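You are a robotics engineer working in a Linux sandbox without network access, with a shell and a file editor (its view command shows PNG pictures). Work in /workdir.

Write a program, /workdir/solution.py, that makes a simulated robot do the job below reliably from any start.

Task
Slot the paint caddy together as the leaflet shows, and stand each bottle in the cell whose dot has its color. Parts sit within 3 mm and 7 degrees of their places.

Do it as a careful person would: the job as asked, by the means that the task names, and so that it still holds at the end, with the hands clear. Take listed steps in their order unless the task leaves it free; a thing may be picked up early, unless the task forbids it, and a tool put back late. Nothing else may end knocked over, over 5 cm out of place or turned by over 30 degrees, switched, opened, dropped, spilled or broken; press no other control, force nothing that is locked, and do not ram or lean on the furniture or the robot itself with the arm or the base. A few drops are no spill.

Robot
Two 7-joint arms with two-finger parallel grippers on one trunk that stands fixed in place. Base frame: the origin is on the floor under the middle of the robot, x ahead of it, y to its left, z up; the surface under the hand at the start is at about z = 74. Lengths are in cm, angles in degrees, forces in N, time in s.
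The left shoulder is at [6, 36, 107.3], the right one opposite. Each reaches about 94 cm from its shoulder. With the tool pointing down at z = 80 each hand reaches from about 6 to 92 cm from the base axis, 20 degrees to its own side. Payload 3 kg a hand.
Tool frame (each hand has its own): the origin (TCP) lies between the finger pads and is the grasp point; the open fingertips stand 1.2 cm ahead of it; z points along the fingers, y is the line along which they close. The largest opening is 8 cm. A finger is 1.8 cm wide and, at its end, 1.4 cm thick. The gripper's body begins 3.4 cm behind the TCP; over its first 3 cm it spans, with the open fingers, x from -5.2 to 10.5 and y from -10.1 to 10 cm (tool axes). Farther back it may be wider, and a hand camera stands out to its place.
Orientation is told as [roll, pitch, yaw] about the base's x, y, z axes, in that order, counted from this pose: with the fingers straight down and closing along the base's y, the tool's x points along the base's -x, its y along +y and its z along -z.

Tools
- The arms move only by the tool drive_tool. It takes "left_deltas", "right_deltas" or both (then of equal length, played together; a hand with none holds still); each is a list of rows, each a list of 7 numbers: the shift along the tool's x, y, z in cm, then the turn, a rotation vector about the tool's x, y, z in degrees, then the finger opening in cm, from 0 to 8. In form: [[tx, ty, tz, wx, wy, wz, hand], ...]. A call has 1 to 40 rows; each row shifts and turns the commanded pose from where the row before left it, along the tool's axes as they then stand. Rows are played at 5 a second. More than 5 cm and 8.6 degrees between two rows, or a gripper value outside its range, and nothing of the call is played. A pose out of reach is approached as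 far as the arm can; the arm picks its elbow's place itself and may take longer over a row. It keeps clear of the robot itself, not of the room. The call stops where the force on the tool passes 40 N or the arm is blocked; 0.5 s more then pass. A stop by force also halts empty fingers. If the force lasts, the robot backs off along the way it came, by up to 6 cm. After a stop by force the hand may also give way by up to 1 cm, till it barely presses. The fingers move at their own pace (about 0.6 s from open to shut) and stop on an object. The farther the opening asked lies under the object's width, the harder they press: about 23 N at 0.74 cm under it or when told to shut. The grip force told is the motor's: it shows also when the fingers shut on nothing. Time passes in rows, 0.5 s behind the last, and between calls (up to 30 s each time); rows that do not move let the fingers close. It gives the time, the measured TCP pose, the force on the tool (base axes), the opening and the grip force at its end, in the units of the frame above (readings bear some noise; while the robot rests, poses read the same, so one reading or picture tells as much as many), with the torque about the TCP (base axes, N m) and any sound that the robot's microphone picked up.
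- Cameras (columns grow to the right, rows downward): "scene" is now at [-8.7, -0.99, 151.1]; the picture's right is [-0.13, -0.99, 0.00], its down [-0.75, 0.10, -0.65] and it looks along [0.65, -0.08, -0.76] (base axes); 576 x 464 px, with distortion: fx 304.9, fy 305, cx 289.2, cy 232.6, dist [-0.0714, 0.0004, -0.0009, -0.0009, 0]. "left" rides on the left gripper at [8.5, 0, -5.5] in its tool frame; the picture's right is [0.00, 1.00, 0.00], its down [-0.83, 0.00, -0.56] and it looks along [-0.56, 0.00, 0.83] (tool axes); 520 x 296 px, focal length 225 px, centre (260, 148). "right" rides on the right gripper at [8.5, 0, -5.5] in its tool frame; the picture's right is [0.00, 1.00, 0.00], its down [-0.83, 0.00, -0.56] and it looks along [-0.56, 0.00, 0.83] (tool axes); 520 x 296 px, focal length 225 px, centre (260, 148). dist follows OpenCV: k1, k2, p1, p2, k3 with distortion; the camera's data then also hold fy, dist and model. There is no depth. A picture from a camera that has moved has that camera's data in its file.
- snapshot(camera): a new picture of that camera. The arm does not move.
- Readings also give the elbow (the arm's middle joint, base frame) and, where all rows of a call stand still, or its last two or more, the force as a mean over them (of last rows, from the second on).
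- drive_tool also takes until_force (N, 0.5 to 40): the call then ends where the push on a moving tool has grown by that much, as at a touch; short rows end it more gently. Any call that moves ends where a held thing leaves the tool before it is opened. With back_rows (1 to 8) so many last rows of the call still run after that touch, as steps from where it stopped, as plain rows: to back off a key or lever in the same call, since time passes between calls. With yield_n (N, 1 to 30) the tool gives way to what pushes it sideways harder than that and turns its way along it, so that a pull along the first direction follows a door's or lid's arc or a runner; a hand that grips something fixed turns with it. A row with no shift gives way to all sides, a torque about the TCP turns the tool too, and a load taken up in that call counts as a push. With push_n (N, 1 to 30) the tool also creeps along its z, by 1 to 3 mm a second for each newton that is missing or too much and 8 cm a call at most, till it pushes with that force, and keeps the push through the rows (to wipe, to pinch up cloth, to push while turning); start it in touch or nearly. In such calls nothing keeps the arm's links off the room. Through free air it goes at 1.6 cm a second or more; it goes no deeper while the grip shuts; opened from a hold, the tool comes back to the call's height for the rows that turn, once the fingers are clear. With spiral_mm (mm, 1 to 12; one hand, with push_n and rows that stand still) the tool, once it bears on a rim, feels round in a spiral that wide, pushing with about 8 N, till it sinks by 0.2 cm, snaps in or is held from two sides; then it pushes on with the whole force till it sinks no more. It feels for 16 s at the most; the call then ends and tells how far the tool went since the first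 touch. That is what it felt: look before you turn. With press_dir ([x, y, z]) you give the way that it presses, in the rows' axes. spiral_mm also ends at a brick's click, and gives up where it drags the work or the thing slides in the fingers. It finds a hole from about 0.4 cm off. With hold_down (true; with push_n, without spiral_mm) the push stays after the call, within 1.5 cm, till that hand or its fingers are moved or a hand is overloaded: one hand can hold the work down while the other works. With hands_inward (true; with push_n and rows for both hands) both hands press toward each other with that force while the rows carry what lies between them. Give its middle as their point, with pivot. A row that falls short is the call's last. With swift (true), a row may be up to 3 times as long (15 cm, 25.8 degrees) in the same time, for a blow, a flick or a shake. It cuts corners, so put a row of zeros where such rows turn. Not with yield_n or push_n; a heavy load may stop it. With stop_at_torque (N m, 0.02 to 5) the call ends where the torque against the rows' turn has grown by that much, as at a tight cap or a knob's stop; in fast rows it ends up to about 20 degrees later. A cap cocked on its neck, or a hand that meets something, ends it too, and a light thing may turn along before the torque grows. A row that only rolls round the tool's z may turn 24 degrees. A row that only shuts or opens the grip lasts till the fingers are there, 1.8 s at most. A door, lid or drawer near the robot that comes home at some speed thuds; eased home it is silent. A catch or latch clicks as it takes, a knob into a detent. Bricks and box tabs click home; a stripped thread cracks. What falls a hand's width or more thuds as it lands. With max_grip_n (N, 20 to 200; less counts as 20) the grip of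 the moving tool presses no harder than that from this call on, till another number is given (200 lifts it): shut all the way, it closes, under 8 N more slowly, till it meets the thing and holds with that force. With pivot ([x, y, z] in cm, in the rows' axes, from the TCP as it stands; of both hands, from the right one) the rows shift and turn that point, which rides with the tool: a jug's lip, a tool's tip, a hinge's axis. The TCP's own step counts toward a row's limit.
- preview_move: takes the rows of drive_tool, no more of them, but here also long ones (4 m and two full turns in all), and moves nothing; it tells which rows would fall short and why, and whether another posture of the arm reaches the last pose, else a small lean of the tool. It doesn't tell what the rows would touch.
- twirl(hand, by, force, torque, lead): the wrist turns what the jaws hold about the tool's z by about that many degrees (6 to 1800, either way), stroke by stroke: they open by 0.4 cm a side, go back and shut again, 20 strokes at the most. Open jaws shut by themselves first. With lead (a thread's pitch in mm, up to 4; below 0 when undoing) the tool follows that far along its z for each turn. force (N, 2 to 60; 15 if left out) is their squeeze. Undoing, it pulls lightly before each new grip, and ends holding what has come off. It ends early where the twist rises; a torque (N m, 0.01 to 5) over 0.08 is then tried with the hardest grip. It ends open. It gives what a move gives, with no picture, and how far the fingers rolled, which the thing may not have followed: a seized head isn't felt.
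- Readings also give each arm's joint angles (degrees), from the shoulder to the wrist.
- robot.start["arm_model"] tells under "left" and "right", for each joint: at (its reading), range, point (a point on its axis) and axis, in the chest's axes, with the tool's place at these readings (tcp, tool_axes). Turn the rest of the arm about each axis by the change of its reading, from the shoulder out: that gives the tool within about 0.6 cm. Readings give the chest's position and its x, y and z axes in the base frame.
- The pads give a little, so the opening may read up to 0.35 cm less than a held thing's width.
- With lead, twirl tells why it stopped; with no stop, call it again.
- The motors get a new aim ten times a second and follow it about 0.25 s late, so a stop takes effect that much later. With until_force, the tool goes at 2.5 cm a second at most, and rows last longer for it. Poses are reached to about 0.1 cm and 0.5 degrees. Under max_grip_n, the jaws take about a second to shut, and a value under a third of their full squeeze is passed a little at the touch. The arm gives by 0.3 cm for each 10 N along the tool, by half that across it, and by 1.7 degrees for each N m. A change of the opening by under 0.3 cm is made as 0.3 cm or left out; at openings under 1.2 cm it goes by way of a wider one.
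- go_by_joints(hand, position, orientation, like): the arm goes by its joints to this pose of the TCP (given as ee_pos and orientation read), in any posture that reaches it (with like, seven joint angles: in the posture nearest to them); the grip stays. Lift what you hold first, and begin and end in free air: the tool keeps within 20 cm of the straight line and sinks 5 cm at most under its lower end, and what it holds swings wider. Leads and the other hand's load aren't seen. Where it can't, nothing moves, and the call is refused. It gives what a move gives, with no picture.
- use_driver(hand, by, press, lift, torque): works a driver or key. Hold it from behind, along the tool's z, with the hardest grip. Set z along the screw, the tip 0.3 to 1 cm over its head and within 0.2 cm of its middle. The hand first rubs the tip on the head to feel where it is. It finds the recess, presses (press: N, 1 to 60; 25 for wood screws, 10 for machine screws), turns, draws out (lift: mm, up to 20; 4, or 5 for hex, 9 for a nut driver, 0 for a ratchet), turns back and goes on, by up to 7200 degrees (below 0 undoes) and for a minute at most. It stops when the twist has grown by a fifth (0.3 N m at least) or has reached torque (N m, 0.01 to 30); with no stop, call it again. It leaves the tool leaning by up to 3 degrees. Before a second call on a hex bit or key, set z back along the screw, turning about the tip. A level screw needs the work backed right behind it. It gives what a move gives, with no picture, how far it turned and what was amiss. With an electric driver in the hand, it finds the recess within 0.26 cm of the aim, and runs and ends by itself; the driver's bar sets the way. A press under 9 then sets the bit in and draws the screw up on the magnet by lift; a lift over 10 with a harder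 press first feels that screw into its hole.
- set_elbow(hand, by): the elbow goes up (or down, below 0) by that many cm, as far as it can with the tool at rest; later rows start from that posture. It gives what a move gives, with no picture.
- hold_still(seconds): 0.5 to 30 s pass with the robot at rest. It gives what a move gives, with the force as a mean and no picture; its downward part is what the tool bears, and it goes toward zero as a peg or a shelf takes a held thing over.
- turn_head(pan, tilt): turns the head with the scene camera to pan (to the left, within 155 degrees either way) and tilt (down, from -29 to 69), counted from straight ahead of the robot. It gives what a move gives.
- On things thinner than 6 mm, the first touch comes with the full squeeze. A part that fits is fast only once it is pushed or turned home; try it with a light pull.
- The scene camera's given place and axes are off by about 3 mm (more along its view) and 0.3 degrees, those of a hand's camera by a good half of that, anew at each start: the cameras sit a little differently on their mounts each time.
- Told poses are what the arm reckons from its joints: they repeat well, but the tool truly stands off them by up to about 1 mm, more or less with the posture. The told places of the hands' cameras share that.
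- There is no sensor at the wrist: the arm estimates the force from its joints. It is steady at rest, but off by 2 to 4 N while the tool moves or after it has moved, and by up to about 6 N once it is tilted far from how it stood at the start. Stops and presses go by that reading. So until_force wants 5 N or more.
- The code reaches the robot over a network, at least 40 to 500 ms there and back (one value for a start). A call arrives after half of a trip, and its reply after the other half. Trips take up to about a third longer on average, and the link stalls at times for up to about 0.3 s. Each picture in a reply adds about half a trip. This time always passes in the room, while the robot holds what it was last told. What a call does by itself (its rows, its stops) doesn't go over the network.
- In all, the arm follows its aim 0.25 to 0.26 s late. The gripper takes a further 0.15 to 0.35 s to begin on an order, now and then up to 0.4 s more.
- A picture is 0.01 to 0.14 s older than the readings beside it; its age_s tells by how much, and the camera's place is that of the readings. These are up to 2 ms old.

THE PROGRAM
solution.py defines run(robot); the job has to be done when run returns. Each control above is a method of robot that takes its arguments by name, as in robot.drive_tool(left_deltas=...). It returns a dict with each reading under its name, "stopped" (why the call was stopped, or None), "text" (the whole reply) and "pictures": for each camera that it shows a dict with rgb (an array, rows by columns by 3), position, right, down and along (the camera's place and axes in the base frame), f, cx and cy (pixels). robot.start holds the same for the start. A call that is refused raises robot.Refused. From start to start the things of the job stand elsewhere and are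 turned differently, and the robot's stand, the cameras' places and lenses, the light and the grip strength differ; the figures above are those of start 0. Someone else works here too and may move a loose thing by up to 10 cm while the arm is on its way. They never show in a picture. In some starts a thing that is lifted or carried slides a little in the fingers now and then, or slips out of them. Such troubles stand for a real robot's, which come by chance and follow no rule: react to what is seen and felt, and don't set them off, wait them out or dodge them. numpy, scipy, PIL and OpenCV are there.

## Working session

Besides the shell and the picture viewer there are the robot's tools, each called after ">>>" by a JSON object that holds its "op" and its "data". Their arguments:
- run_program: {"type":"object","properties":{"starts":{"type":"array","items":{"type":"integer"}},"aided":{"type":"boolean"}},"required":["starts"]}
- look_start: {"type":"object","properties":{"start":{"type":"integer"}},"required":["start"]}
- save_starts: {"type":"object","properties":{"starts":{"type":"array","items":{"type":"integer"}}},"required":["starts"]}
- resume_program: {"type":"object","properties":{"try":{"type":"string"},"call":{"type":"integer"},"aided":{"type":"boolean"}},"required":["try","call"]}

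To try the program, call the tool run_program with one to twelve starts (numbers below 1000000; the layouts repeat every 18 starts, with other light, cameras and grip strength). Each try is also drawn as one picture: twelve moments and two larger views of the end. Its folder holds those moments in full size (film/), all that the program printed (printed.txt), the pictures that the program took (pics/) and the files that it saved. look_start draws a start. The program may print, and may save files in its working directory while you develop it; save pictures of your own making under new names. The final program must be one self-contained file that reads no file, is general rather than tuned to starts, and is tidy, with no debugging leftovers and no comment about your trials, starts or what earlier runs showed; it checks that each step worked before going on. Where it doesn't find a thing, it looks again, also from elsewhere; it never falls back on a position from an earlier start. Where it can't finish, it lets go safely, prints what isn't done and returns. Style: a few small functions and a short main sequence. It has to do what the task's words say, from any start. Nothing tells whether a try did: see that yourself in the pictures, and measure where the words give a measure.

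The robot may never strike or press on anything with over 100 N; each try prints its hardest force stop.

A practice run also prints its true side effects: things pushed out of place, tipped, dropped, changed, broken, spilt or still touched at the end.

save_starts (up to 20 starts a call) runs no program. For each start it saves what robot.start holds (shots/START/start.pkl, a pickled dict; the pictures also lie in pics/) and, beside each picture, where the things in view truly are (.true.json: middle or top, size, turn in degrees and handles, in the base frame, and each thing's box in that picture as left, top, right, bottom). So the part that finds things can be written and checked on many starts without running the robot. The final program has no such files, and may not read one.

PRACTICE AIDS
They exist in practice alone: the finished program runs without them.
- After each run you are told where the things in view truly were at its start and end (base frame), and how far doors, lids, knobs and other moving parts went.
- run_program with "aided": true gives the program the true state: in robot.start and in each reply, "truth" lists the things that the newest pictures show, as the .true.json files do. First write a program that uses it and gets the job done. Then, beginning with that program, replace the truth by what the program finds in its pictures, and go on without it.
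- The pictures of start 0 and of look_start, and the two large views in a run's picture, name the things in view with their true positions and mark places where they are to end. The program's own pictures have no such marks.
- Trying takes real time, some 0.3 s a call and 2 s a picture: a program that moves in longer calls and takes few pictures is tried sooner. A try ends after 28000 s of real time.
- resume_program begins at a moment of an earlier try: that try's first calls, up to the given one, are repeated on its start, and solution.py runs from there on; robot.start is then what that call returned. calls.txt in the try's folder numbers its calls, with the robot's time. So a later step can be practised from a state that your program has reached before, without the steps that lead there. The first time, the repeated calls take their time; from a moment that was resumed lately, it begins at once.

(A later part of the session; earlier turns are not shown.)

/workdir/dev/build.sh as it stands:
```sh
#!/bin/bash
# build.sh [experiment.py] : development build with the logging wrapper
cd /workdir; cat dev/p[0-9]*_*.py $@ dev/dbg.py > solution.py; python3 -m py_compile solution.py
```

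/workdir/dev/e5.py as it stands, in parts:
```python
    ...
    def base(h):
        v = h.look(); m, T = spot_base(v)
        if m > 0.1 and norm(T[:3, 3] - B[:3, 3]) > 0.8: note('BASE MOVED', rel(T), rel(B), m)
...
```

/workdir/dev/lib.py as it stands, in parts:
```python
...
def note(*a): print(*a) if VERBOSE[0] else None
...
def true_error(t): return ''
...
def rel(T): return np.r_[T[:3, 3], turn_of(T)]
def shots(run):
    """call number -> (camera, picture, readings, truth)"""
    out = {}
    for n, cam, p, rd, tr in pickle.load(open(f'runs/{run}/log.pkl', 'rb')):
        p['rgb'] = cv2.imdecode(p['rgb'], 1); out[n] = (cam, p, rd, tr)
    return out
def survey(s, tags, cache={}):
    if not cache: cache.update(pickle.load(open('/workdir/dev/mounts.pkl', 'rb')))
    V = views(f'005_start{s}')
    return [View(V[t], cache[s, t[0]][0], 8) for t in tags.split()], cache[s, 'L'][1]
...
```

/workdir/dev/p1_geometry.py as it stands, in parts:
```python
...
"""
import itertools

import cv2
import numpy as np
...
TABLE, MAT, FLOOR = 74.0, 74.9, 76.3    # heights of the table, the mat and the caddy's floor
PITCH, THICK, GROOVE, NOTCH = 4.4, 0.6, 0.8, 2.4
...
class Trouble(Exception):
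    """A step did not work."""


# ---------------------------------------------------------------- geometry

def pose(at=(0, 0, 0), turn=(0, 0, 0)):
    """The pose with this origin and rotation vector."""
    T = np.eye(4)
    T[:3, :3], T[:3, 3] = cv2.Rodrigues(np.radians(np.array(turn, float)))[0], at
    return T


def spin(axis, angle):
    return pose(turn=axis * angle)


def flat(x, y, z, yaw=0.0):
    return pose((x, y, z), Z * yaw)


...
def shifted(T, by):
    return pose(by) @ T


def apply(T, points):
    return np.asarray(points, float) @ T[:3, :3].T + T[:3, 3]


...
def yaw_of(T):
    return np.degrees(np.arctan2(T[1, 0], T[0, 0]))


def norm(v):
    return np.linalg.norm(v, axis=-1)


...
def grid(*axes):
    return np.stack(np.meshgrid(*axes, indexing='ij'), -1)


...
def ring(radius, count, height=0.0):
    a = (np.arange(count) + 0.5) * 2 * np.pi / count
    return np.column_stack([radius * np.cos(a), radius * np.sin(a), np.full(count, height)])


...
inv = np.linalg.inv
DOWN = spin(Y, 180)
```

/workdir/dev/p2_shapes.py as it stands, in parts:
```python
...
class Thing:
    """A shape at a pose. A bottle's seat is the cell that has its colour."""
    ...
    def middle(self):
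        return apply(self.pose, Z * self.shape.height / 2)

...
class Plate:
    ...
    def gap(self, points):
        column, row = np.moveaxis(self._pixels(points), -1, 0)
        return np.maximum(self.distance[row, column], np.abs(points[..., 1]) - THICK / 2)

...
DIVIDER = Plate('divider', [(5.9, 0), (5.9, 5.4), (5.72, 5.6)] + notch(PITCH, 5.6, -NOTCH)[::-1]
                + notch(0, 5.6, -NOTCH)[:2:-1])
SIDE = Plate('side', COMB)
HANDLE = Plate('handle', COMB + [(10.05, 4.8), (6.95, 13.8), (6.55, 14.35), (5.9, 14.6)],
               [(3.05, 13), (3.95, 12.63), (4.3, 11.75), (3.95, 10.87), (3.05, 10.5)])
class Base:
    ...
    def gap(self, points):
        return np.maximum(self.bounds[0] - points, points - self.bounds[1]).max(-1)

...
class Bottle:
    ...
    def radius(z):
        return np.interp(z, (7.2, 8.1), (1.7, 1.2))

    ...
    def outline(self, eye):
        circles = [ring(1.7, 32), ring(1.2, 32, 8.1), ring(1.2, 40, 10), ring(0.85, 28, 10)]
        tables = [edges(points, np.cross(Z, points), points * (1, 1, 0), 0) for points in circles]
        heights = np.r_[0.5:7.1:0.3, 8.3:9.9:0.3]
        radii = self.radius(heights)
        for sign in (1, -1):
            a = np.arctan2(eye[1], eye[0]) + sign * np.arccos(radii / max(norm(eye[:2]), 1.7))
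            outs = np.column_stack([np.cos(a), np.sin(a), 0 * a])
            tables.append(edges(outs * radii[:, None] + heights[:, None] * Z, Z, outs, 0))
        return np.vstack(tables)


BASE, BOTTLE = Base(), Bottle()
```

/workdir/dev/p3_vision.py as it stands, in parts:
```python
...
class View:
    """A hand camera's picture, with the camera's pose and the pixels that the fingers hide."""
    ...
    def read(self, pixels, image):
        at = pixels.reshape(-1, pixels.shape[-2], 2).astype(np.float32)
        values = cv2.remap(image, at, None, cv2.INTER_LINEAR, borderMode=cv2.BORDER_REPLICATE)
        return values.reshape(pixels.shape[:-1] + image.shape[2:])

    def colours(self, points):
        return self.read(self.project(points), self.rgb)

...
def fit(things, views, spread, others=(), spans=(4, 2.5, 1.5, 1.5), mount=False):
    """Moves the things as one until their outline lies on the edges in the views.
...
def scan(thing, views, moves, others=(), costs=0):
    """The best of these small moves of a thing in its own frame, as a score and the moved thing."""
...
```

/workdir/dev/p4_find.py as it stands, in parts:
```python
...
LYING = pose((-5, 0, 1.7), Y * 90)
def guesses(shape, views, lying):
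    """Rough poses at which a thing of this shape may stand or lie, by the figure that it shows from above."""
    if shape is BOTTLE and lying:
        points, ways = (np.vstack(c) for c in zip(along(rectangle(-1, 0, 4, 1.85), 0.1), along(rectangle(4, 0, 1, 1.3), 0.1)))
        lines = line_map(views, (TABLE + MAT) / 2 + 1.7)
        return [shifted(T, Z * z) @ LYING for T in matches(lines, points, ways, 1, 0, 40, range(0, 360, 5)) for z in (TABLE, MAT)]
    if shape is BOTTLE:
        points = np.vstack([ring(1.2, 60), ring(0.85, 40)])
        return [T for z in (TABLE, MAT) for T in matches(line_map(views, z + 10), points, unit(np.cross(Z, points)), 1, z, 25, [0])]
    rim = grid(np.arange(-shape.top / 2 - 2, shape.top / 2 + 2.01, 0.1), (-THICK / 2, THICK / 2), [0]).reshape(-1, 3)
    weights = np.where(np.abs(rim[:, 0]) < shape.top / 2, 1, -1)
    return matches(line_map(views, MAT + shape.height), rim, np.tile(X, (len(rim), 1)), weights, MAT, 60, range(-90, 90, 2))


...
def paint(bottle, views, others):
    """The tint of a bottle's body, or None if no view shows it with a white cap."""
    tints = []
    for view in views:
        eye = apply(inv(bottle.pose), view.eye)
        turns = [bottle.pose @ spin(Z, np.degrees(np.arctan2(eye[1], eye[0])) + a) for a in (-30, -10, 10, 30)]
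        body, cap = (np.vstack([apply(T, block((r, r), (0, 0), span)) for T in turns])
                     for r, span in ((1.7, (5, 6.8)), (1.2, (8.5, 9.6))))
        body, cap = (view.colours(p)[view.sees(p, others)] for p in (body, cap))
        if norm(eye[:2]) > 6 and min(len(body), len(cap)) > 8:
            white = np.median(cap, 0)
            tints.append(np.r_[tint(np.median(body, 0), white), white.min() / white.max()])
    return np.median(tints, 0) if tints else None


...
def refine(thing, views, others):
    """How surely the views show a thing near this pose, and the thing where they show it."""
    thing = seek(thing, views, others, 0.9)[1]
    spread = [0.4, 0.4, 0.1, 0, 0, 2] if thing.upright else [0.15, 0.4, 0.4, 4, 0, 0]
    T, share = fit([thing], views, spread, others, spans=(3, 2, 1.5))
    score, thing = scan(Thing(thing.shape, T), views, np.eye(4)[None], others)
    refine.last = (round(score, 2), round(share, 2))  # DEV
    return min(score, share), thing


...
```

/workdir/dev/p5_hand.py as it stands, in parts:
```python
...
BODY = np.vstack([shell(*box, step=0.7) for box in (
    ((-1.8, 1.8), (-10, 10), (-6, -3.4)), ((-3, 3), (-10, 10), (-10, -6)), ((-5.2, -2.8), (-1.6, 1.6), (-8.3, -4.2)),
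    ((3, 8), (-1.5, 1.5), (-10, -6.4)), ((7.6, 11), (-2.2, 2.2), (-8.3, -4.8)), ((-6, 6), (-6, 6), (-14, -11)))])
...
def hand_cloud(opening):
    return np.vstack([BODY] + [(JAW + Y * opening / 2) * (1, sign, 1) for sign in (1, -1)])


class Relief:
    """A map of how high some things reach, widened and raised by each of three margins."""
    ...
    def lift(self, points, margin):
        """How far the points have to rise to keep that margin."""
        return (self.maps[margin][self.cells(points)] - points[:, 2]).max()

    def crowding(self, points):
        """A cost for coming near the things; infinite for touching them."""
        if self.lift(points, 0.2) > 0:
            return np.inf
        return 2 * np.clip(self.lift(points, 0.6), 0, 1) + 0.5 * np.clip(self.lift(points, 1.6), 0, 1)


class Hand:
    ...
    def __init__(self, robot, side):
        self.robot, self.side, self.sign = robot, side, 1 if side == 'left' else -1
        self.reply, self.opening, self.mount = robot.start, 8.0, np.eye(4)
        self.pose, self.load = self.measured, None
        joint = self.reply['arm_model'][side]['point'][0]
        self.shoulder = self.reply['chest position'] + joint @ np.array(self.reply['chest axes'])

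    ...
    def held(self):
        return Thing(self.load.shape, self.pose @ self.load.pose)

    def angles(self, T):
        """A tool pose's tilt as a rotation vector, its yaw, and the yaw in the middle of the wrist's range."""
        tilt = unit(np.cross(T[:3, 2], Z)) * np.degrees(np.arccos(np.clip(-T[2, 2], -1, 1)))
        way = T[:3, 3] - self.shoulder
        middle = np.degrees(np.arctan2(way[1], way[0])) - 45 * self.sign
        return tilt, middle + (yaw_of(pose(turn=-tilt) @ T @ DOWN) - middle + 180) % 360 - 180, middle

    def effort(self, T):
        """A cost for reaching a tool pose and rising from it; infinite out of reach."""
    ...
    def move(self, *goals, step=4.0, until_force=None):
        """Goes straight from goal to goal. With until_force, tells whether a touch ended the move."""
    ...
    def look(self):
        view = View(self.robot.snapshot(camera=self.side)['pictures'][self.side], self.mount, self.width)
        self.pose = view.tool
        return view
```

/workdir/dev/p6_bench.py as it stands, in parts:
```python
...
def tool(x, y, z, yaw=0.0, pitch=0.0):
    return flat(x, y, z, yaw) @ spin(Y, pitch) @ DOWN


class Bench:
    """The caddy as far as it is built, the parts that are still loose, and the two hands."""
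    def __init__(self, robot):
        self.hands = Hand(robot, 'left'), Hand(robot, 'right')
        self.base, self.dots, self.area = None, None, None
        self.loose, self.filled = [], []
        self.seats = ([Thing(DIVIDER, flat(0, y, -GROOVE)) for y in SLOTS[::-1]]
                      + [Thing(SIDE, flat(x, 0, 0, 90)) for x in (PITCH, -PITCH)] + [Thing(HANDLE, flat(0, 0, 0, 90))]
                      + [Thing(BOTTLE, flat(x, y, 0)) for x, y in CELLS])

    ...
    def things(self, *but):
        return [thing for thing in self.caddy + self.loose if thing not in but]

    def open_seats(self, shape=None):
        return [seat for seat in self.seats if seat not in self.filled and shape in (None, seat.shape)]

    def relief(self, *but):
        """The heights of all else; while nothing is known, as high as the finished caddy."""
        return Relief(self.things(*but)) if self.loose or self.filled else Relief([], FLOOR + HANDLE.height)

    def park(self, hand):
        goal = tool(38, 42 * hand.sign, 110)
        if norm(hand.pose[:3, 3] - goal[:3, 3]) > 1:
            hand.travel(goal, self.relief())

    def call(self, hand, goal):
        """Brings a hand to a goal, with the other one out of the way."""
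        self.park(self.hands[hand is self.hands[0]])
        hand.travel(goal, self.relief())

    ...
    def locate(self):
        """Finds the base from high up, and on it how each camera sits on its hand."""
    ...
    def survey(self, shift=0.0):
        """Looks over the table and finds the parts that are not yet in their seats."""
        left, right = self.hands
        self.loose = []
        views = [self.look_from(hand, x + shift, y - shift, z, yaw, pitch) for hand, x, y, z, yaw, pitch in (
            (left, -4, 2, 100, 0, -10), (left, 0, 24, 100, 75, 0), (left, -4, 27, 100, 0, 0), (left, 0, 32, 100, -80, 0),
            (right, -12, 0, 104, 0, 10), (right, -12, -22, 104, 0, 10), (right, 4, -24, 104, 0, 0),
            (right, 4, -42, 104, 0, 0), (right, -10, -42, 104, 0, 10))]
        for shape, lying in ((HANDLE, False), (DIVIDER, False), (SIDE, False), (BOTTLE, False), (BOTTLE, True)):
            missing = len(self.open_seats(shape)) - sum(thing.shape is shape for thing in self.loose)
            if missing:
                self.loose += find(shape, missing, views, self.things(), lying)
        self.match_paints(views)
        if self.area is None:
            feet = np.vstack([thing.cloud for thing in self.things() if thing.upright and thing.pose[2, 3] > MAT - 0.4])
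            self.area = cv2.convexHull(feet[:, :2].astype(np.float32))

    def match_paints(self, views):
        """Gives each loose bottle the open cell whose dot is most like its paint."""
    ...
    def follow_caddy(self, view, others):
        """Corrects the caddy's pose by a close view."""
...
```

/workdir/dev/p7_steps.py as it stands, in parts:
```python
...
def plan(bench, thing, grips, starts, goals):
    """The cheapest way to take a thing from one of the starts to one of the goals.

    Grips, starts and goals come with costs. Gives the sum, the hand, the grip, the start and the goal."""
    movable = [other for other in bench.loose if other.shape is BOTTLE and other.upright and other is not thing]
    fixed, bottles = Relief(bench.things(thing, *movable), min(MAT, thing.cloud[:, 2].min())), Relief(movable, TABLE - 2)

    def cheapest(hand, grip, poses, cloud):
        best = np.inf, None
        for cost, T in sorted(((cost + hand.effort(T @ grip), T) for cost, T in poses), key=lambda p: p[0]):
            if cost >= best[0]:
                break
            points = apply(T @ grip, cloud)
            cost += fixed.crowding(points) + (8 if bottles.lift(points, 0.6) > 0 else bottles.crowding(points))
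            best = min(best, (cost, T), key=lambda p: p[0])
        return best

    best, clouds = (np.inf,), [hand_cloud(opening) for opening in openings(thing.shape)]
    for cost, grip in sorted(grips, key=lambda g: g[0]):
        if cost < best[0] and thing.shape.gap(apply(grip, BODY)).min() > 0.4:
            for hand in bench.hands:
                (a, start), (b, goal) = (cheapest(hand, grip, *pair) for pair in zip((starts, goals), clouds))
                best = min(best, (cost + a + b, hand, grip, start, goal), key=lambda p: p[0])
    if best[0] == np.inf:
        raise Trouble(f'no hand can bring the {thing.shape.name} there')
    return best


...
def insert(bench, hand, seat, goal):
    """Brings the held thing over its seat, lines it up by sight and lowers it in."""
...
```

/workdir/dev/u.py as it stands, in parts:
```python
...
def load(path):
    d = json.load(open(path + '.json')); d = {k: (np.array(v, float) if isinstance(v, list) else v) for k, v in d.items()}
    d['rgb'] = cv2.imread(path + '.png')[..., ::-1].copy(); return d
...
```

View /workdir/v/a.png

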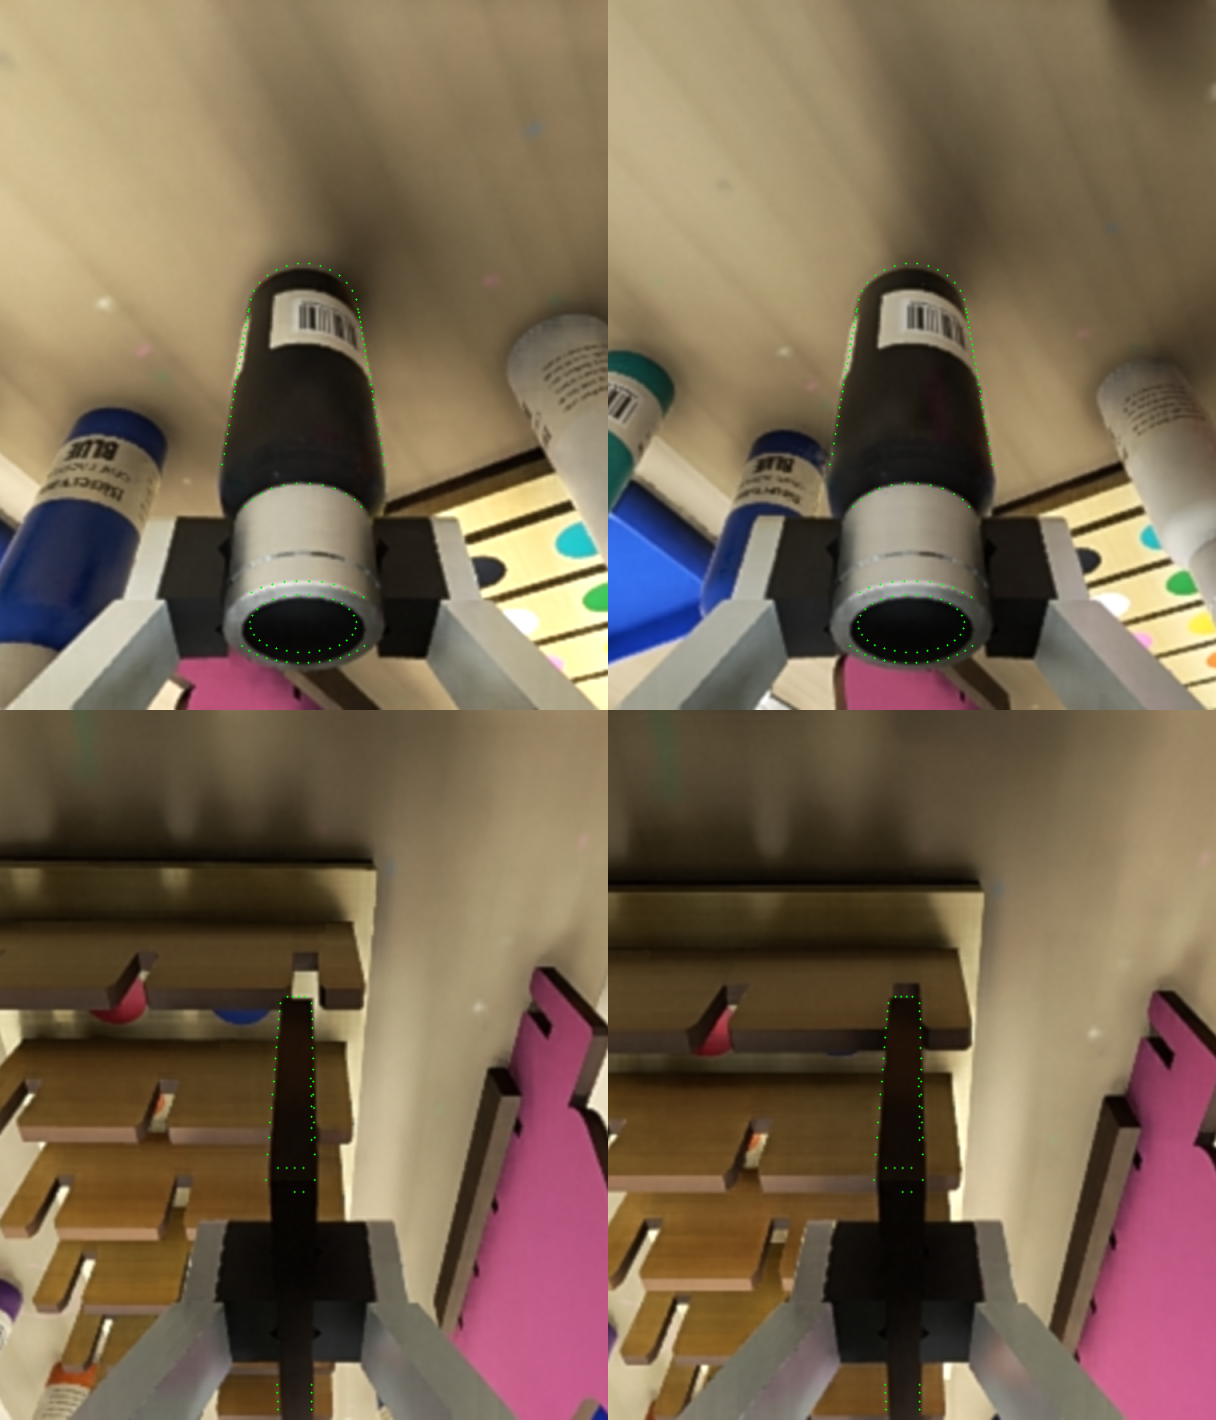

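```bash
cd /workdir; cat > dev/t_ring.py <<'E'
import sys; sys.path.insert(0,'dev')
from lib import *
S=shots('010_start9')
mR=pose((0.01,-0.05,0.19),(-0.01,0.02,0.01))
cam,p,rd,tr=S[43]; v=View(p,mR,rd['right_width'])
T=v.tool@inv(pose((0,0,9.4))@DOWN)
eye=apply(inv(T),v.eye); print(eye)
s=np.sign(eye[0])
# profile along the meridian that faces the camera
def prof(P,lab):
    c=v.colours(apply(T,P)).mean(1); d=np.abs(np.gradient(c))
    k=[i for i in range(2,len(d)-2) if d[i]>=d[i-1] and d[i]>d[i+1] and d[i]>0.35]
    print([(round(float(lab[i]),2),round(float(np.gradient(c)[i]),1)) for i in k])
z=np.arange(-1,7.2,.02); prof(np.c_[s*1.7+0*z,0*z,z],z)
z=np.arange(7.5,10.2,.01); prof(np.c_[s*1.25+0*z,0*z,z],z)
x=np.arange(-1.8,1.8,.01); prof(np.c_[s*x,0*x,10+0*x],x); prof(np.c_[0*x,x,10+0*x],x)
x=np.arange(-2.2,2.2,.01); prof(np.c_[0.35*s+0*x,x,6+0*x],x)
E
python3 dev/t_ring.py
```

```text
[-8.43  0.01 14.71]
[(-0.64, -0.4), (-0.58, -0.4), (-0.48, -0.4), (-0.42, -0.4), (-0.36, -0.4), (-0.3, -0.4), (-0.24, -0.4), (0.18, -1.4), (0.24, -1.4), (0.32, -4.1), (0.42, -4.1), (0.52, -1.0), (0.58, -1.0), (1.58, 4.6), (1.68, 10.2), (1.72, 11.4), (1.88, 0.8), (2.14, 1.8), (2.22, -2.2), (2.28, -2.2), (2.42, -2.0), (2.52, -2.1), (2.6, -2.1), (2.68, -2.1), (3.56, 2.4), (3.66, 9.5), (3.72, 9.5), (3.82, 0.6), (3.88, -1.2), (3.94, -1.2), (4.0, 0.6), (4.14, 1.1), (4.32, -16.4), (4.36, -15.7), (4.44, -7.1), (5.94, 0.4)]
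[(8.01, -0.4), (8.03, -0.4), (8.07, 1.7), (8.15, 10.0), (8.18, 10.5), (8.2, 10.5), (8.24, 1.3), (8.31, 0.7), (9.45, -0.4), (9.51, -3.5), (9.55, -2.7), (9.59, 5.2), (9.63, 1.9), (10.04, 6.7), (10.07, -2.1), (10.1, -7.1)]
[(-1.78, -0.4), (-1.75, -0.4), (-1.69, -2.1), (-1.65, -2.1), (-1.62, -1.8), (-1.58, -1.8), (-1.54, 1.1), (-1.5, 1.1), (-1.4, 0.4), (-1.36, -0.4), (-1.33, -0.4), (-1.28, -3.0), (-1.26, -3.0), (-1.23, -3.0), (-1.15, -1.8), (0.17, 0.4), (0.2, 0.4), (0.76, 10.6), (0.78, 10.6), (0.84, 6.5), (0.97, -0.5), (1.03, 0.8), (1.06, 4.6), (1.1, 4.6), (1.14, 1.3), (1.2, -4.3), (1.22, -4.3), (1.28, -1.1), (1.77, -1.5)]
[(-1.37, -1.1), (-1.3, 8.5), (-1.28, 8.2), (-1.25, 7.1), (-1.21, 2.8), (-1.1, -1.0), (-1.06, 0.8), (-1.03, -1.0), (-0.98, -11.8), (-0.95, -9.9), (-0.88, 0.6), (-0.86, 0.5), (-0.83, 0.4), (0.9, -0.4), (0.93, 2.4), (0.97, 7.9), (1.02, 2.3), (1.09, -0.4), (1.12, -0.5), (1.17, -0.4), (1.27, -3.6), (1.32, -5.7), (1.39, 0.4)]
[(-1.72, -5.1), (-1.7, -5.1), (-1.66, -3.4), (-1.61, -0.9), (-1.59, -0.9), (-1.54, -0.6), (-1.5, -0.5), (-0.0, -0.5), (0.03, -0.5), (0.91, -0.4), (1.32, 0.5), (1.37, 0.7), (1.43, 0.7), (1.48, 1.0), (1.51, 1.4), (1.62, 7.1), (1.65, 7.1), (1.7, 3.7)]
```

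```bash
cd /workdir; python3 - <<'E'
s=open('dev/p2_shapes.py').read()
s=s.replace("return np.interp(z, (7.2, 8.1), (1.7, 1.2))","return np.interp(z, (7.2, 8.1), (1.7, 1.25))")
s=s.replace("circles = [ring(1.7, 32), ring(1.2, 32, 8.1), ring(1.2, 40, 10), ring(0.85, 28, 10)]","circles = [ring(1.7, 32, 0.35), ring(1.7, 16, 1.7), ring(1.7, 16, 4.35),\n                   ring(1.25, 32, 8.15), ring(1.25, 40, 10), ring(0.95, 28, 10.05)]")
open('dev/p2_shapes.py','w').write(s)
s=open('dev/p4_find.py').read()
s=s.replace("points = np.vstack([ring(1.2, 60), ring(0.85, 40)])","points = np.vstack([ring(1.25, 60), ring(0.95, 40)])").replace("(1.2, (8.5, 9.6))","(1.25, (8.4, 9.4))")
s=s.replace("refine.last = (round(score, 2), round(share, 2))","refine.last = '%.2f %.2f' % (score, share)")
open('dev/p4_find.py','w').write(s)
s=open('dev/p1_geometry.py').read()
s=s.replace("import itertools\n","import itertools\nfrom collections import namedtuple\n")
open('dev/p1_geometry.py','w').write(s)
s=open('dev/p5_hand.py').read()
s=s.replace("self.pose, self.load = self.measured, None","self.pose, self.load, self.taken, self.change = self.measured, None, None, None")
open('dev/p5_hand.py','w').write(s)
E
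cat > dev/p7_plan.py <<'E'


# ---------------------------------------------------------------- planning a grip

Grip = namedtuple('Grip', 'cost pose width slack')    # the tool's pose in a thing's frame, and the room between the pads
Plan = namedtuple('Plan', 'cost hand grip start goal')


def top_grips(shape):
    """The ways to hold an upright thing by its top."""
    spots = {BOTTLE: [0], DIVIDER: [0, 2.2, -2.2], SIDE: [0, 4.4, -4.4, 8.8, -8.8], HANDLE: [0, 4.5, -4.5]}[shape]
    depth, width = (0.6, 2.5) if shape is BOTTLE else (0.8, THICK)
    return [Grip(abs(x) / 5 + (tilt / 20) ** 2, pose((x, 0, shape.height - depth), Y * tilt) @ DOWN, width, 2.0)
            for x in spots for tilt in range(-48, 49, 12)]


def body_grips(heights, tilts, flips):
    """Ways to hold a lying bottle by its body, with the wrist leaning toward the cap by tilt."""
    return [Grip((tilt / 20) ** 2, pose(Z * height, Y * (tilt + 90)) @ spin(Z, flip), 3.4, 1.4)
            for height in heights for tilt in tilts for flip in flips]


def alike(shape, T):
    """The poses in which an upright thing looks the same."""
    return [T @ spin(Z, yaw) for yaw in range(0, 360, 30 if shape is BOTTLE else 180)]


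def upright_starts(thing):
    """The poses in which an upright thing can be taken; a plate may be pulled a little askew, at a cost."""
    top = pose(Z * thing.shape.height)
    leans = (0,) if thing.shape is BOTTLE else (0, 4, -4, 7, -7, 10, -10)
    return [(abs(lean), T @ top @ spin(X, lean) @ inv(top)) for T in alike(thing.shape, thing.pose) for lean in leans]


def movable(bench, but):
    return [thing for thing in bench.loose if thing.shape is BOTTLE and thing.upright and thing is not but]


def plan(bench, thing, grips, starts, goals):
    """The cheapest way to take a thing from one of the starts to one of the goals, which come with costs."""
    fixed = Relief(bench.things(thing, *movable(bench, thing)), min(MAT, thing.cloud[:, 2].min()))
    bottles = Relief(movable(bench, thing), TABLE - 2)

    def cheapest(hand, grip, poses, opening):
        best, cloud = (np.inf, None), hand_cloud(opening)
        for cost, T in sorted(((cost + hand.effort(T @ grip.pose), T) for cost, T in poses), key=cost_of):
            if cost >= best[0]:
                break
            points = apply(T @ grip.pose, cloud)
            cost += fixed.crowding(points) + (8 if bottles.lift(points, 0.6) > 0 else bottles.crowding(points))
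            best = min(best, (cost, T), key=cost_of)
        return best

    best = Plan(np.inf, None, None, None, None)
    for grip in sorted(grips, key=cost_of):
        if grip.cost < best.cost and thing.shape.gap(apply(grip.pose, BODY)).min() > 0.4:
            for hand in bench.hands:
                pick, start = cheapest(hand, grip, starts, grip.width + grip.slack)
                put, goal = cheapest(hand, grip, goals, grip.width + 0.6)
                best = min(best, Plan(grip.cost + pick + put, hand, grip, start, goal), key=cost_of)
    if best.hand is None:
        raise Trouble(f'no hand can move the {thing.shape.name} as it should')
    return best


def cost_of(choice):
    return choice[0]


def in_the_way(bench, thing, way):
    """The loose bottles that the hand would touch where it takes or leaves a thing."""
    points = np.vstack([apply(T @ way.grip.pose, hand_cloud(way.grip.width + slack))
                        for T, slack in ((way.start, way.grip.slack), (way.goal, 0.6))])
    return [bottle for bottle in movable(bench, thing) if Relief([bottle], TABLE - 2).lift(points, 0.6) > 0]


def free_spots(bench, thing, count):
    """The roomiest places on the mat away from the caddy, with costs."""
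    spots = bench.base[:3, 3] + grid(np.arange(-14, 15, 2.0), np.r_[-40:-25:2.0, 26:41:2.0], [0]).reshape(-1, 3)
    taken = np.vstack([other.cloud[::7, :2] for other in bench.things(thing)])
    room = np.array([min(norm(taken - spot[:2]).min(), 2 * bench.inside(spot)) for spot in spots])
    costs = np.maximum(12 - room, 0) + norm(spots - thing.middle) / 20
    return [(costs[k], flat(*spots[k, :2], MAT)) for k in np.argsort(costs)[:count] if room[k] > 3.5]


def standing_goals(bench, thing):
    return [(cost, T) for cost, spot in free_spots(bench, thing, 6) for T in alike(thing.shape, spot)]


def seat_goals(bench, seat):
    """The poses in which a thing may be let go in its seat; a bottle may slide the last bit down its cell."""
    drops = (0, 0.7, 1.4, 2.1) if seat.shape is BOTTLE else (0,)
    return [(drop, shifted(T, Z * drop)) for T in alike(seat.shape, bench.base @ seat.pose) for drop in drops]
E
rm dev/p7_steps.py; cat > dev/p8_steps.py <<'E'


# ---------------------------------------------------------------- taking and setting

def take(bench, thing, way):
    """Looks at a thing from close by, grips it and lifts it a little."""
    hand, grip, name = way.hand, way.grip, thing.shape.name
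    others, turn = bench.things(thing), inv(thing.pose) @ way.start
    note('TAKE', name, thing.middle - bench.base[:3, 3], hand.side, 'cost %.1f' % way.cost, 'grip', rel(grip.pose @ DOWN).round(), 'pick', np.hstack(hand.angles(way.start @ grip.pose)[:2]).round(), 'put', np.hstack(hand.angles(way.goal @ grip.pose)[:2]).round(), way.goal[2, 3].round(1))  # DEV
    hand.opening = min(grip.width + grip.slack, 8)
    bench.call(hand, shifted(way.start @ grip.pose, Z * 5))
    sure, seen = refine(thing, [hand.look()], others)
    note('  seen', rel(inv(thing.pose) @ seen.pose), refine.last, true_error(seen))  # DEV
    if sure < 0.25:
        raise Trouble(f'the {name} is not where it was')
    thing.pose = seen.pose
    goal = thing.pose @ turn @ grip.pose
    hand.move(shifted(goal, Z * 3.5))
    if hand.move(goal, step=0.5, until_force=10):
        raise Trouble(f'the hand met something on its way to the {name}')
    hand.grip(0)
    if not -0.4 < hand.width - grip.width < 0.25:
        raise Trouble(f'the fingers did not close on the {name}')
    bench.loose.remove(thing)
    hand.load, view = Thing(thing.shape, inv(grip.pose)), hand.look()
    if thing.shape is BOTTLE or np.allclose(turn[2, 2], 1):
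        spread = [0.2, 0.08, 0.08, 0.3, 0.3, 0.3] if thing.upright else [0.08, 0.08, 0.2, 0.3, 0.3, 0]
        hand.load.pose = inv(hand.pose) @ fit([hand.held], [view], spread, others)[0]
        note('  grip', rel(grip.pose @ hand.load.pose), hand.width, true_error(hand.held))  # DEV
    hand.taken, hand.change = hand.load.pose, np.zeros(2)
    hand.move(shifted(hand.pose, Z * 2), step=0.5)


def track(hand, view, others, touched=False):
    """Finds how far the held thing has slid between the pads since it was taken, or swung at a touch."""
    shape, taken = hand.load.shape, hand.pose @ hand.taken
    steps = grid(np.arange(-0.32, 1.0, 0.08), np.arange(-8, 8.1, 1) if touched else [0]).reshape(-1, 2)
    poses = [shifted(hand.pose @ spin(Y, swing) @ hand.taken, -Z * slide) for slide, swing in hand.change + steps]
    costs = np.abs(steps) @ ((0.2, 0.003) if touched else (0.04, 0))
    score, thing = scan(Thing(shape, taken), [view], inv(taken) @ poses, others, costs)
    T, share = fit([thing], [view], [0.03, 0.05, 0.06, 0.3, 0.5, 0.3], others, spans=(2.5, 1.5, 1.5))
    if share > 0.2:
        hand.change = hand.change + steps[norm((poses - thing.pose).reshape(-1, 16)).argmin()]
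        hand.load.pose = inv(hand.pose) @ T
    note('  track', hand.change, rel(inv(taken) @ T), '%.2f %.2f' % (score, share), true_error(hand.held))  # DEV


def observe(bench, hand, touched=False):
    view = hand.look()
    bench.follow_caddy(view, bench.loose + [hand.held])
    track(hand, view, bench.things(), touched)


def let_go(hand):
    hand.load = None
    hand.grip(min(hand.width + 0.8, 8))
    hand.move(shifted(hand.pose, Z * 4), step=1.5)


def insert(bench, hand, seat, goal):
    """Brings the held thing over its seat, lines it up by sight and lowers it in."""
    shape, goal = seat.shape, inv(bench.base) @ goal
    drop = goal[2, 3] - seat.pose[2, 3]
    entry = (GROOVE if shape is DIVIDER else SIDE.height) - drop

    def aim(offset):
        return bench.base @ shifted(goal, offset) @ inv(hand.load.pose)

    bench.call(hand, aim(X * np.sign(goal[0, 3]) * (shape is BOTTLE) + Z * (entry + 2.5)))
    observe(bench, hand)
    for dither in ((0, 0, 0), (0, 0, 0), (0, 0.07, 0), (0, -0.07, 0), (0.12, 0, 0), (-0.12, 0, 0)):
        dither = np.multiply(dither, 1 if shape is DIVIDER else 2)
        hand.move(aim(Z * (entry + 0.8)), step=1)
        observe(bench, hand)
        hand.move(aim(dither + Z * (entry + 0.3)))
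        touched = hand.move(aim(dither - Z * 0.3 * (drop < 0.1)), step=0.3, until_force=7)
        left = (inv(bench.base @ goal) @ hand.held.pose)[2, 3]
        note('  push', dither, touched, 'left %.2f' % left, hand.reply[hand.side + '_force'])  # DEV
        if left < (1.0 if shape is BOTTLE else 0.25):
            let_go(hand)
            bench.filled.append(seat)
            return
        hand.move(shifted(hand.pose, Z * (entry + 0.8 - left)), step=1)
        observe(bench, hand, touched=True)
    raise Trouble(f'the {shape.name} does not go into its place')


def set_down(bench, hand, goal):
    """Stands or lays the held thing on the mat and gives its pose there."""
    bench.call(hand, shifted(goal, Z * 3) @ inv(hand.load.pose))
    track(hand, hand.look(), bench.things())
    hand.move(shifted(goal, Z * 1) @ inv(hand.load.pose), step=1)
    hand.move(shifted(goal, Z * -0.4) @ inv(hand.load.pose), step=0.3, until_force=6)
    let_go(hand)


def carry(bench, thing, way, seat=None):
    """Carries out a plan, unless a bottle has to be set aside first."""
    for bottle in in_the_way(bench, thing, way)[:1]:
        thing, seat = bottle, None
        way = plan(bench, bottle, top_grips(BOTTLE), upright_starts(bottle), standing_goals(bench, bottle))
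    take(bench, thing, way)
    if seat:
        insert(bench, way.hand, seat, way.goal)
    else:
        set_down(bench, way.hand, way.goal)
        thing.pose = way.goal
        bench.loose.append(thing)


def stand_up(bench, bottle):
    """Stands a lying bottle up with the hand aslant. Where there is no room for that, first lays it in the open."""
    level = flat(*bottle.middle, yaw_of(bottle.pose @ spin(Y, -90)))
    starts = [(abs(roll) / 10, level @ pose(-5 * X, Y * 90) @ spin(Z, roll)) for roll in (0, 15, -15, 30, -30)]
    slanted = body_grips([6.4], [40, 45], [180])
    if bench.inside(bottle.middle) > 4:
        try:
            return carry(bench, bottle, plan(bench, bottle, slanted, starts, standing_goals(bench, bottle)))
        except NoWay:
            pass
    others = Relief(bench.things(bottle))
    goals = [(cost, T @ LYING) for cost, spot in free_spots(bench, bottle, 4) for T in alike(BOTTLE, spot)]
    goals = [(cost + min(hand.effort(T @ slanted[0].pose) for hand in bench.hands)
              + others.crowding(apply(T @ slanted[0].pose, BODY)), T) for cost, T in goals]
    carry(bench, bottle, plan(bench, bottle, body_grips([4.2], [0, 12, -12, 24, -24], [0, 180]), starts, goals))


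def advance(bench):
    """Does the next piece of the job."""
    seat = bench.open_seats()[0]
    parts = [thing for thing in bench.loose if thing.shape is seat.shape and (thing.shape is not BOTTLE or thing.seat)]
    if not parts:
        raise Trouble(f'a {seat.shape.name} was not found')
    thing = min(parts, key=lambda t: (not t.upright, t.middle[0] if seat.shape is DIVIDER else norm(t.middle - bench.base[:3, 3])))
    seat = thing.seat or seat
    if thing.upright:
        carry(bench, thing, plan(bench, thing, top_grips(thing.shape), upright_starts(thing), seat_goals(bench, seat)), seat)
    else:
        stand_up(bench, thing)


def run(robot):
    bench = Bench(robot)
    bench.locate()
    bench.survey()
    troubles = 0
    while bench.open_seats() and troubles < 3:
        try:
            advance(bench)
        except Trouble as trouble:
            note('TROUBLE', trouble)  # DEV
            troubles += 1
            for hand in bench.hands:
                if hand.load:
                    return
                hand.opening = 8
                hand.move(shifted(hand.pose, Z * 5))
            bench.survey()
    for hand in bench.hands:
        bench.park(hand)
    note('OPEN', len(bench.open_seats()))  # DEV
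E
python3 - <<'E'
s=open('/workdir/dev/p1_geometry.py').read()
s=s.replace('''    """A step did not work."""
''','''    """A step did not work."""


class NoWay(Trouble):
    """No hand can do a step as things stand."""
''')
open('/workdir/dev/p1_geometry.py','w').write(s)
s=open('/workdir/dev/p7_plan.py').read()
s=s.replace("raise Trouble(f'no hand","raise NoWay(f'no hand")
open('/workdir/dev/p7_plan.py','w').write(s)
s=open('/workdir/dev/p6_bench.py').read()
s=s.replace('''    def relief(self, *but):''','''    def inside(self, point):
        """How far a point lies inside the area that the parts stood on."""
        return cv2.pointPolygonTest(self.area, tuple(point[:2]), True)

    def relief(self, *but):''')
s=s.replace("return Relief(self.things(*but)) if self.loose or self.filled else Relief([], FLOOR + HANDLE.height)","return Relief(self.things(*but)) if self.known else Relief([], FLOOR + HANDLE.height)")
s=s.replace("self.loose, self.filled = [], []","self.loose, self.filled, self.known = [], [], False").replace("        self.loose = []\n","        self.loose, self.known = [], False\n").replace("        self.match_paints(views)\n","        self.match_paints(views)\n        self.known = True\n")
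open('/workdir/dev/p6_bench.py','w').write(s)
E
python3 - <<'E'
import sys; sys.path.insert(0,'/workdir/dev')
from lib import *
T=LYING
for g in body_grips([6.4],[0,45],[0,180]):
    W=T@g.pose; print(W[:3,3],'toolz',W[:3,2],'camera side',W[:3,0])
E
```

```text
[1.4 0.  1.7] toolz [ 0.  0. -1.] camera side [-1.  0. -0.]
[1.4 0.  1.7] toolz [ 0.  0. -1.] camera side [1. 0. 0.]
[1.4 0.  1.7] toolz [-0.71  0.   -0.71] camera side [-0.71  0.    0.71]
[1.4 0.  1.7] toolz [-0.71  0.   -0.71] camera side [ 0.71  0.   -0.71]
```

```bash
cd /workdir; sed -i 's/body_grips(\[6.4\], \[40, 45\], \[180\])/body_grips([6.4], [40, 45], [0])/' dev/p8_steps.py; dev/build.sh; cat > dev/sum.sh <<'E'
#!/bin/bash
# sum.sh runprefix : short summary of runs
for d in /workdir/runs/$1_*; do echo "== $(basename $d): $(grep -c TAKE $d/notes.txt) takes, $(grep -c push $d/notes.txt) pushes, $(tail -1 $d/notes.txt)"; grep -E "TROUBLE|OPEN|Error|Trouble" $d/notes.txt | cut -c1-200; done
E
chmod +x dev/sum.sh
```

```text
(no output)
```

>>> {"op": "run_program", "data": {"starts": [0,2,4,7], "aided": true}}

```text
start 0: the program ran to its end; ended at 391 s after 211 calls; force stops 0; side effects: caddy handle is still touched; picture: runs/011_start0/film.png
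truly, at the start (base frame, cm): short caddy divider middle [46.7, 18.5, 77.7], turned 0.0 degrees; short caddy divider middle [61.7, 18.5, 77.7], turned 0.0 degrees; short caddy divider middle [46.7, 23.0, 77.7], turned 0.0 degrees; short caddy divider middle [61.7, 23.0, 77.7], turned 0.0 degrees; short caddy divider middle [46.7, 27.5, 77.7], turned 0.0 degrees; short caddy divider middle [61.7, 27.5, 77.7], turned 0.0 degrees; long caddy side middle [54.9, 32.0, 77.3], turned 0.0 degrees; long caddy side middle [54.9, 36.5, 77.3], turned 0.0 degrees; caddy handle panel middle [67.4, -3.0, 82.2], turned -90.0 degrees; sealed red acrylic bottle middle [42.7, -32.4, 79.9], turned 81.0 degrees; sealed orange acrylic bottle middle [44.4, -19.0, 79.9], turned -86.0 degrees; sealed yellow acrylic bottle middle [45.8, -46.1, 79.0], turned -1.0 degrees; sealed green acrylic bottle middle [62.1, -45.3, 79.0], turned -7.0 degrees; sealed teal acrylic bottle middle [38.3, -39.6, 79.9], turned 95.0 degrees; sealed blue acrylic bottle middle [77.8, -32.7, 75.7], turned -91.0 degrees; sealed purple acrylic bottle middle [64.3, -32.0, 79.9], turned 13.0 degrees
truly, at the end (base frame, cm): short caddy divider middle [54.4, -6.5, 78.3], turned 0.0 degrees; short caddy divider middle [54.2, 10.9, 79.1], turned 0.0 degrees; short caddy divider middle [54.4, -10.9, 78.3], turned 0.0 degrees; short caddy divider middle [54.3, 6.5, 79.1], turned 0.0 degrees; short caddy divider middle [54.4, -2.1, 78.3], turned -180.0 degrees; short caddy divider middle [54.3, 2.4, 78.3], turned 0.0 degrees; long caddy side middle [58.7, -0.1, 81.1], turned -90.0 degrees; long caddy side middle [49.9, -0.1, 81.1], turned -90.0 degrees; caddy handle panel middle [54.2, 0.4, 89.3], turned -90.0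 degrees; sealed orange acrylic bottle middle [44.4, -19.0, 79.9], turned -86.0 degrees; sealed blue acrylic bottle middle [77.8, -32.7, 75.7], turned -91.0 degrees; sealed purple acrylic bottle middle [64.3, -32.0, 79.9], turned 13.0 degrees; sealed pink acrylic bottle middle [42.3, -4.6, 79.9], turned 179.0 degrees; sealed white acrylic bottle middle [50.7, -18.0, 79.9], turned -81.0 degrees; sealed black acrylic bottle middle [54.5, -23.6, 79.9], turned 67.0 degrees; grooved caddy floor middle [54.4, 0.1, 75.6], turned -90.0 degrees

start 2: the program ran to its end; ended at 248 s after 93 calls; force stops 0; side effects: none; picture: runs/011_start2/film.png
truly, at the start (base frame, cm): short caddy divider middle [51.7, 13.5, 77.7], turned 0.0 degrees; short caddy divider middle [66.7, 13.5, 77.7], turned 0.0 degrees; short caddy divider middle [51.7, 18.0, 77.7], turned 0.0 degrees; short caddy divider middle [66.7, 18.0, 77.7], turned 0.0 degrees; short caddy divider middle [51.7, 22.5, 77.7], turned 0.0 degrees; short caddy divider middle [66.7, 22.5, 77.7], turned 0.0 degrees; long caddy side middle [59.9, 27.0, 77.3], turned 0.0 degrees; long caddy side middle [59.9, 31.5, 77.3], turned 0.0 degrees; caddy handle panel middle [72.4, -8.0, 82.2], turned -90.0 degrees; sealed red acrylic bottle middle [43.2, -3.7, 79.9], turned 123.0 degrees; sealed orange acrylic bottle middle [53.2, -23.9, 79.9], turned 124.0 degrees; sealed yellow acrylic bottle middle [58.0, -52.4, 79.0], turned 38.0 degrees; sealed green acrylic bottle middle [62.0, -52.6, 75.7], turned 180.0 degrees; sealed teal acrylic bottle middle [81.1, -33.5, 75.7], turned 90.0 degrees; sealed blue acrylic bottle middle [48.5, -10.9, 79.9], turned 11.0 degrees; sealed purple acrylic bottle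 middle [47.6, -31.2, 79.9], turned 85.0 degrees
truly, at the end (base frame, cm): short caddy divider middle [51.7, 13.5, 77.7], turned 0.0 degrees; short caddy divider middle [66.7, 13.5, 77.7], turned 0.0 degrees; short caddy divider middle [51.7, 18.0, 77.7], turned 0.0 degrees; short caddy divider middle [66.7, 18.0, 77.7], turned 0.0 degrees; short caddy divider middle [51.7, 22.5, 77.7], turned 0.0 degrees; short caddy divider middle [66.7, 22.5, 77.7], turned 0.0 degrees; long caddy side middle [59.9, 27.0, 77.3], turned 0.0 degrees; long caddy side middle [59.9, 31.5, 77.3], turned 0.0 degrees; caddy handle panel middle [72.4, -8.0, 82.2], turned -90.0 degrees; sealed red acrylic bottle middle [43.2, -3.7, 79.9], turned 123.0 degrees; sealed orange acrylic bottle middle [53.2, -23.9, 79.9], turned 124.0 degrees; sealed yellow acrylic bottle middle [58.0, -52.4, 79.0], turned 38.0 degrees; sealed green acrylic bottle middle [62.0, -52.6, 75.7], turned 180.0 degrees; sealed teal acrylic bottle middle [81.1, -33.5, 75.7], turned 90.0 degrees; sealed blue acrylic bottle middle [48.5, -10.9, 79.9], turned 11.0 degrees; sealed purple acrylic bottle middle [47.6, -31.2, 79.9], turned 85.0 degrees

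start 4: the program ran to its end; ended at 411 s after 195 calls; force stops 0; side effects: none; picture: runs/011_start4/film.png
truly, at the start (base frame, cm): short caddy divider middle [61.7, 18.5, 77.7], turned 0.0 degrees; short caddy divider middle [76.7, 18.5, 77.7], turned 0.0 degrees; short caddy divider middle [61.7, 23.0, 77.7], turned 0.0 degrees; short caddy divider middle [76.7, 23.0, 77.7], turned 0.0 degrees; short caddy divider middle [61.7, 27.5, 77.7], turned 0.0 degrees; short caddy divider middle [76.7, 27.5, 77.7], turned 0.0 degrees; long caddy side middle [69.9, 32.0, 77.3], turned 0.0 degrees; long caddy side middle [69.9, 36.5, 77.3], turned 0.0 degrees; caddy handle panel middle [82.4, -3.0, 82.2], turned -90.0 degrees; sealed red acrylic bottle middle [54.2, -7.4, 79.9], turned 157.0 degrees; sealed orange acrylic bottle middle [57.7, -13.0, 79.9], turned -165.0 degrees; sealed yellow acrylic bottle middle [65.3, -39.5, 79.9], turned -160.0 degrees; sealed green acrylic bottle middle [75.7, -35.1, 79.9], turned -114.0 degrees; sealed teal acrylic bottle middle [78.3, -27.5, 79.9], turned 80.0 degrees; sealed blue acrylic bottle middle [84.3, -21.5, 79.9], turned 73.0 degrees; sealed purple acrylic bottle middle [92.2, -31.1, 75.7], turned -87.0 degrees
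truly, at the end (base frame, cm): short caddy divider middle [61.9, 14.5, 76.1], turned 2.0 degrees; short caddy divider middle [69.4, 6.6, 78.3], turned 0.0 degrees; short caddy divider middle [69.4, -11.0, 78.3], turned 180.0 degrees; short caddy divider middle [69.4, -2.2, 78.3], turned 0.0 degrees; short caddy divider middle [69.4, -6.6, 78.3], turned 0.0 degrees; short caddy divider middle [69.4, 2.2, 78.3], turned 0.0 degrees; long caddy side middle [69.9, 32.0, 77.3], turned 0.0 degrees; long caddy side middle [69.9, 36.5, 77.3], turned 0.0 degrees; caddy handle panel middle [82.4, -3.0, 82.2], turned -90.0 degrees; sealed red acrylic bottle middle [54.2, -7.4, 79.9], turned 157.0 degrees; sealed orange acrylic bottle middle [57.7, -13.0, 79.9], turned -165.0 degrees; sealed yellow acrylic bottle middle [65.3, -39.5, 79.9], turned -160.0 degrees; sealed green acrylic bottle middle [75.7, -35.1, 79.9], turned -114.0 degrees; sealed teal acrylic bottle middle [78.3, -27.5, 79.9], turned 80.0 degrees; sealed blue acrylic bottle middle [84.3, -21.5, 79.9], turned 73.0 degrees; sealed purple acrylic bottle middle [92.2, -31.1, 75.7], turned -87.0 degrees

start 7: the program ran to its end; ended at 162 s after 83 calls; force stops 0; side effects: caddy divider0 is still touched; picture: runs/011_start7/film.png
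truly, at the start (base frame, cm): short caddy divider middle [66.7, 13.5, 77.7], turned 0.0 degrees; short caddy divider middle [81.7, 13.5, 77.7], turned 0.0 degrees; short caddy divider middle [66.7, 18.0, 77.7], turned 0.0 degrees; short caddy divider middle [81.7, 18.0, 77.7], turned 0.0 degrees; short caddy divider middle [66.7, 22.5, 77.7], turned 0.0 degrees; short caddy divider middle [81.7, 22.5, 77.7], turned 0.0 degrees; long caddy side middle [74.9, 27.0, 77.3], turned 0.0 degrees; long caddy side middle [74.9, 31.5, 77.3], turned 0.0 degrees; caddy handle panel middle [87.4, -8.0, 82.2], turned -90.0 degrees; sealed red acrylic bottle middle [58.5, -1.2, 79.9], turned -16.0 degrees; sealed orange acrylic bottle middle [69.1, -29.3, 79.9], turned 126.0 degrees; sealed yellow acrylic bottle middle [76.1, -52.1, 75.7], turned -177.0 degrees; sealed green acrylic bottle middle [65.8, -43.5, 79.9], turned 86.0 degrees; sealed teal acrylic bottle middle [87.9, -26.5, 79.9], turned -11.0 degrees; sealed blue acrylic bottle middle [63.9, -16.0, 79.9], turned -163.0 degrees; sealed purple acrylic bottle middle [80.8, -22.7, 79.9], turned -58.0 degrees
truly, at the end (base frame, cm): short caddy divider middle [73.5, -15.9, 80.3], turned 180.0 degrees; short caddy divider middle [81.7, 13.5, 77.7], turned 0.0 degrees; short caddy divider middle [66.7, 18.0, 77.7], turned 0.0 degrees; short caddy divider middle [81.7, 18.0, 77.7], turned 0.0 degrees; short caddy divider middle [66.7, 22.5, 77.7], turned 0.0 degrees; short caddy divider middle [81.7, 22.5, 77.7], turned 0.0 degrees; long caddy side middle [74.9, 27.0, 77.3], turned 0.0 degrees; long caddy side middle [74.9, 31.5, 77.3], turned 0.0 degrees; caddy handle panel middle [87.4, -8.0, 82.2], turned -90.0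 degrees; sealed red acrylic bottle middle [58.5, -1.2, 79.9], turned -16.0 degrees; sealed orange acrylic bottle middle [69.1, -29.3, 79.9], turned 126.0 degrees; sealed yellow acrylic bottle middle [76.1, -52.1, 75.7], turned -177.0 degrees; sealed green acrylic bottle middle [65.8, -43.5, 79.9], turned 86.0 degrees; sealed teal acrylic bottle middle [87.9, -26.5, 79.9], turned -11.0 degrees; sealed blue acrylic bottle middle [63.9, -16.0, 79.9], turned -163.0 degrees; sealed purple acrylic bottle middle [80.8, -22.7, 79.9], turned -59.0 degrees
```

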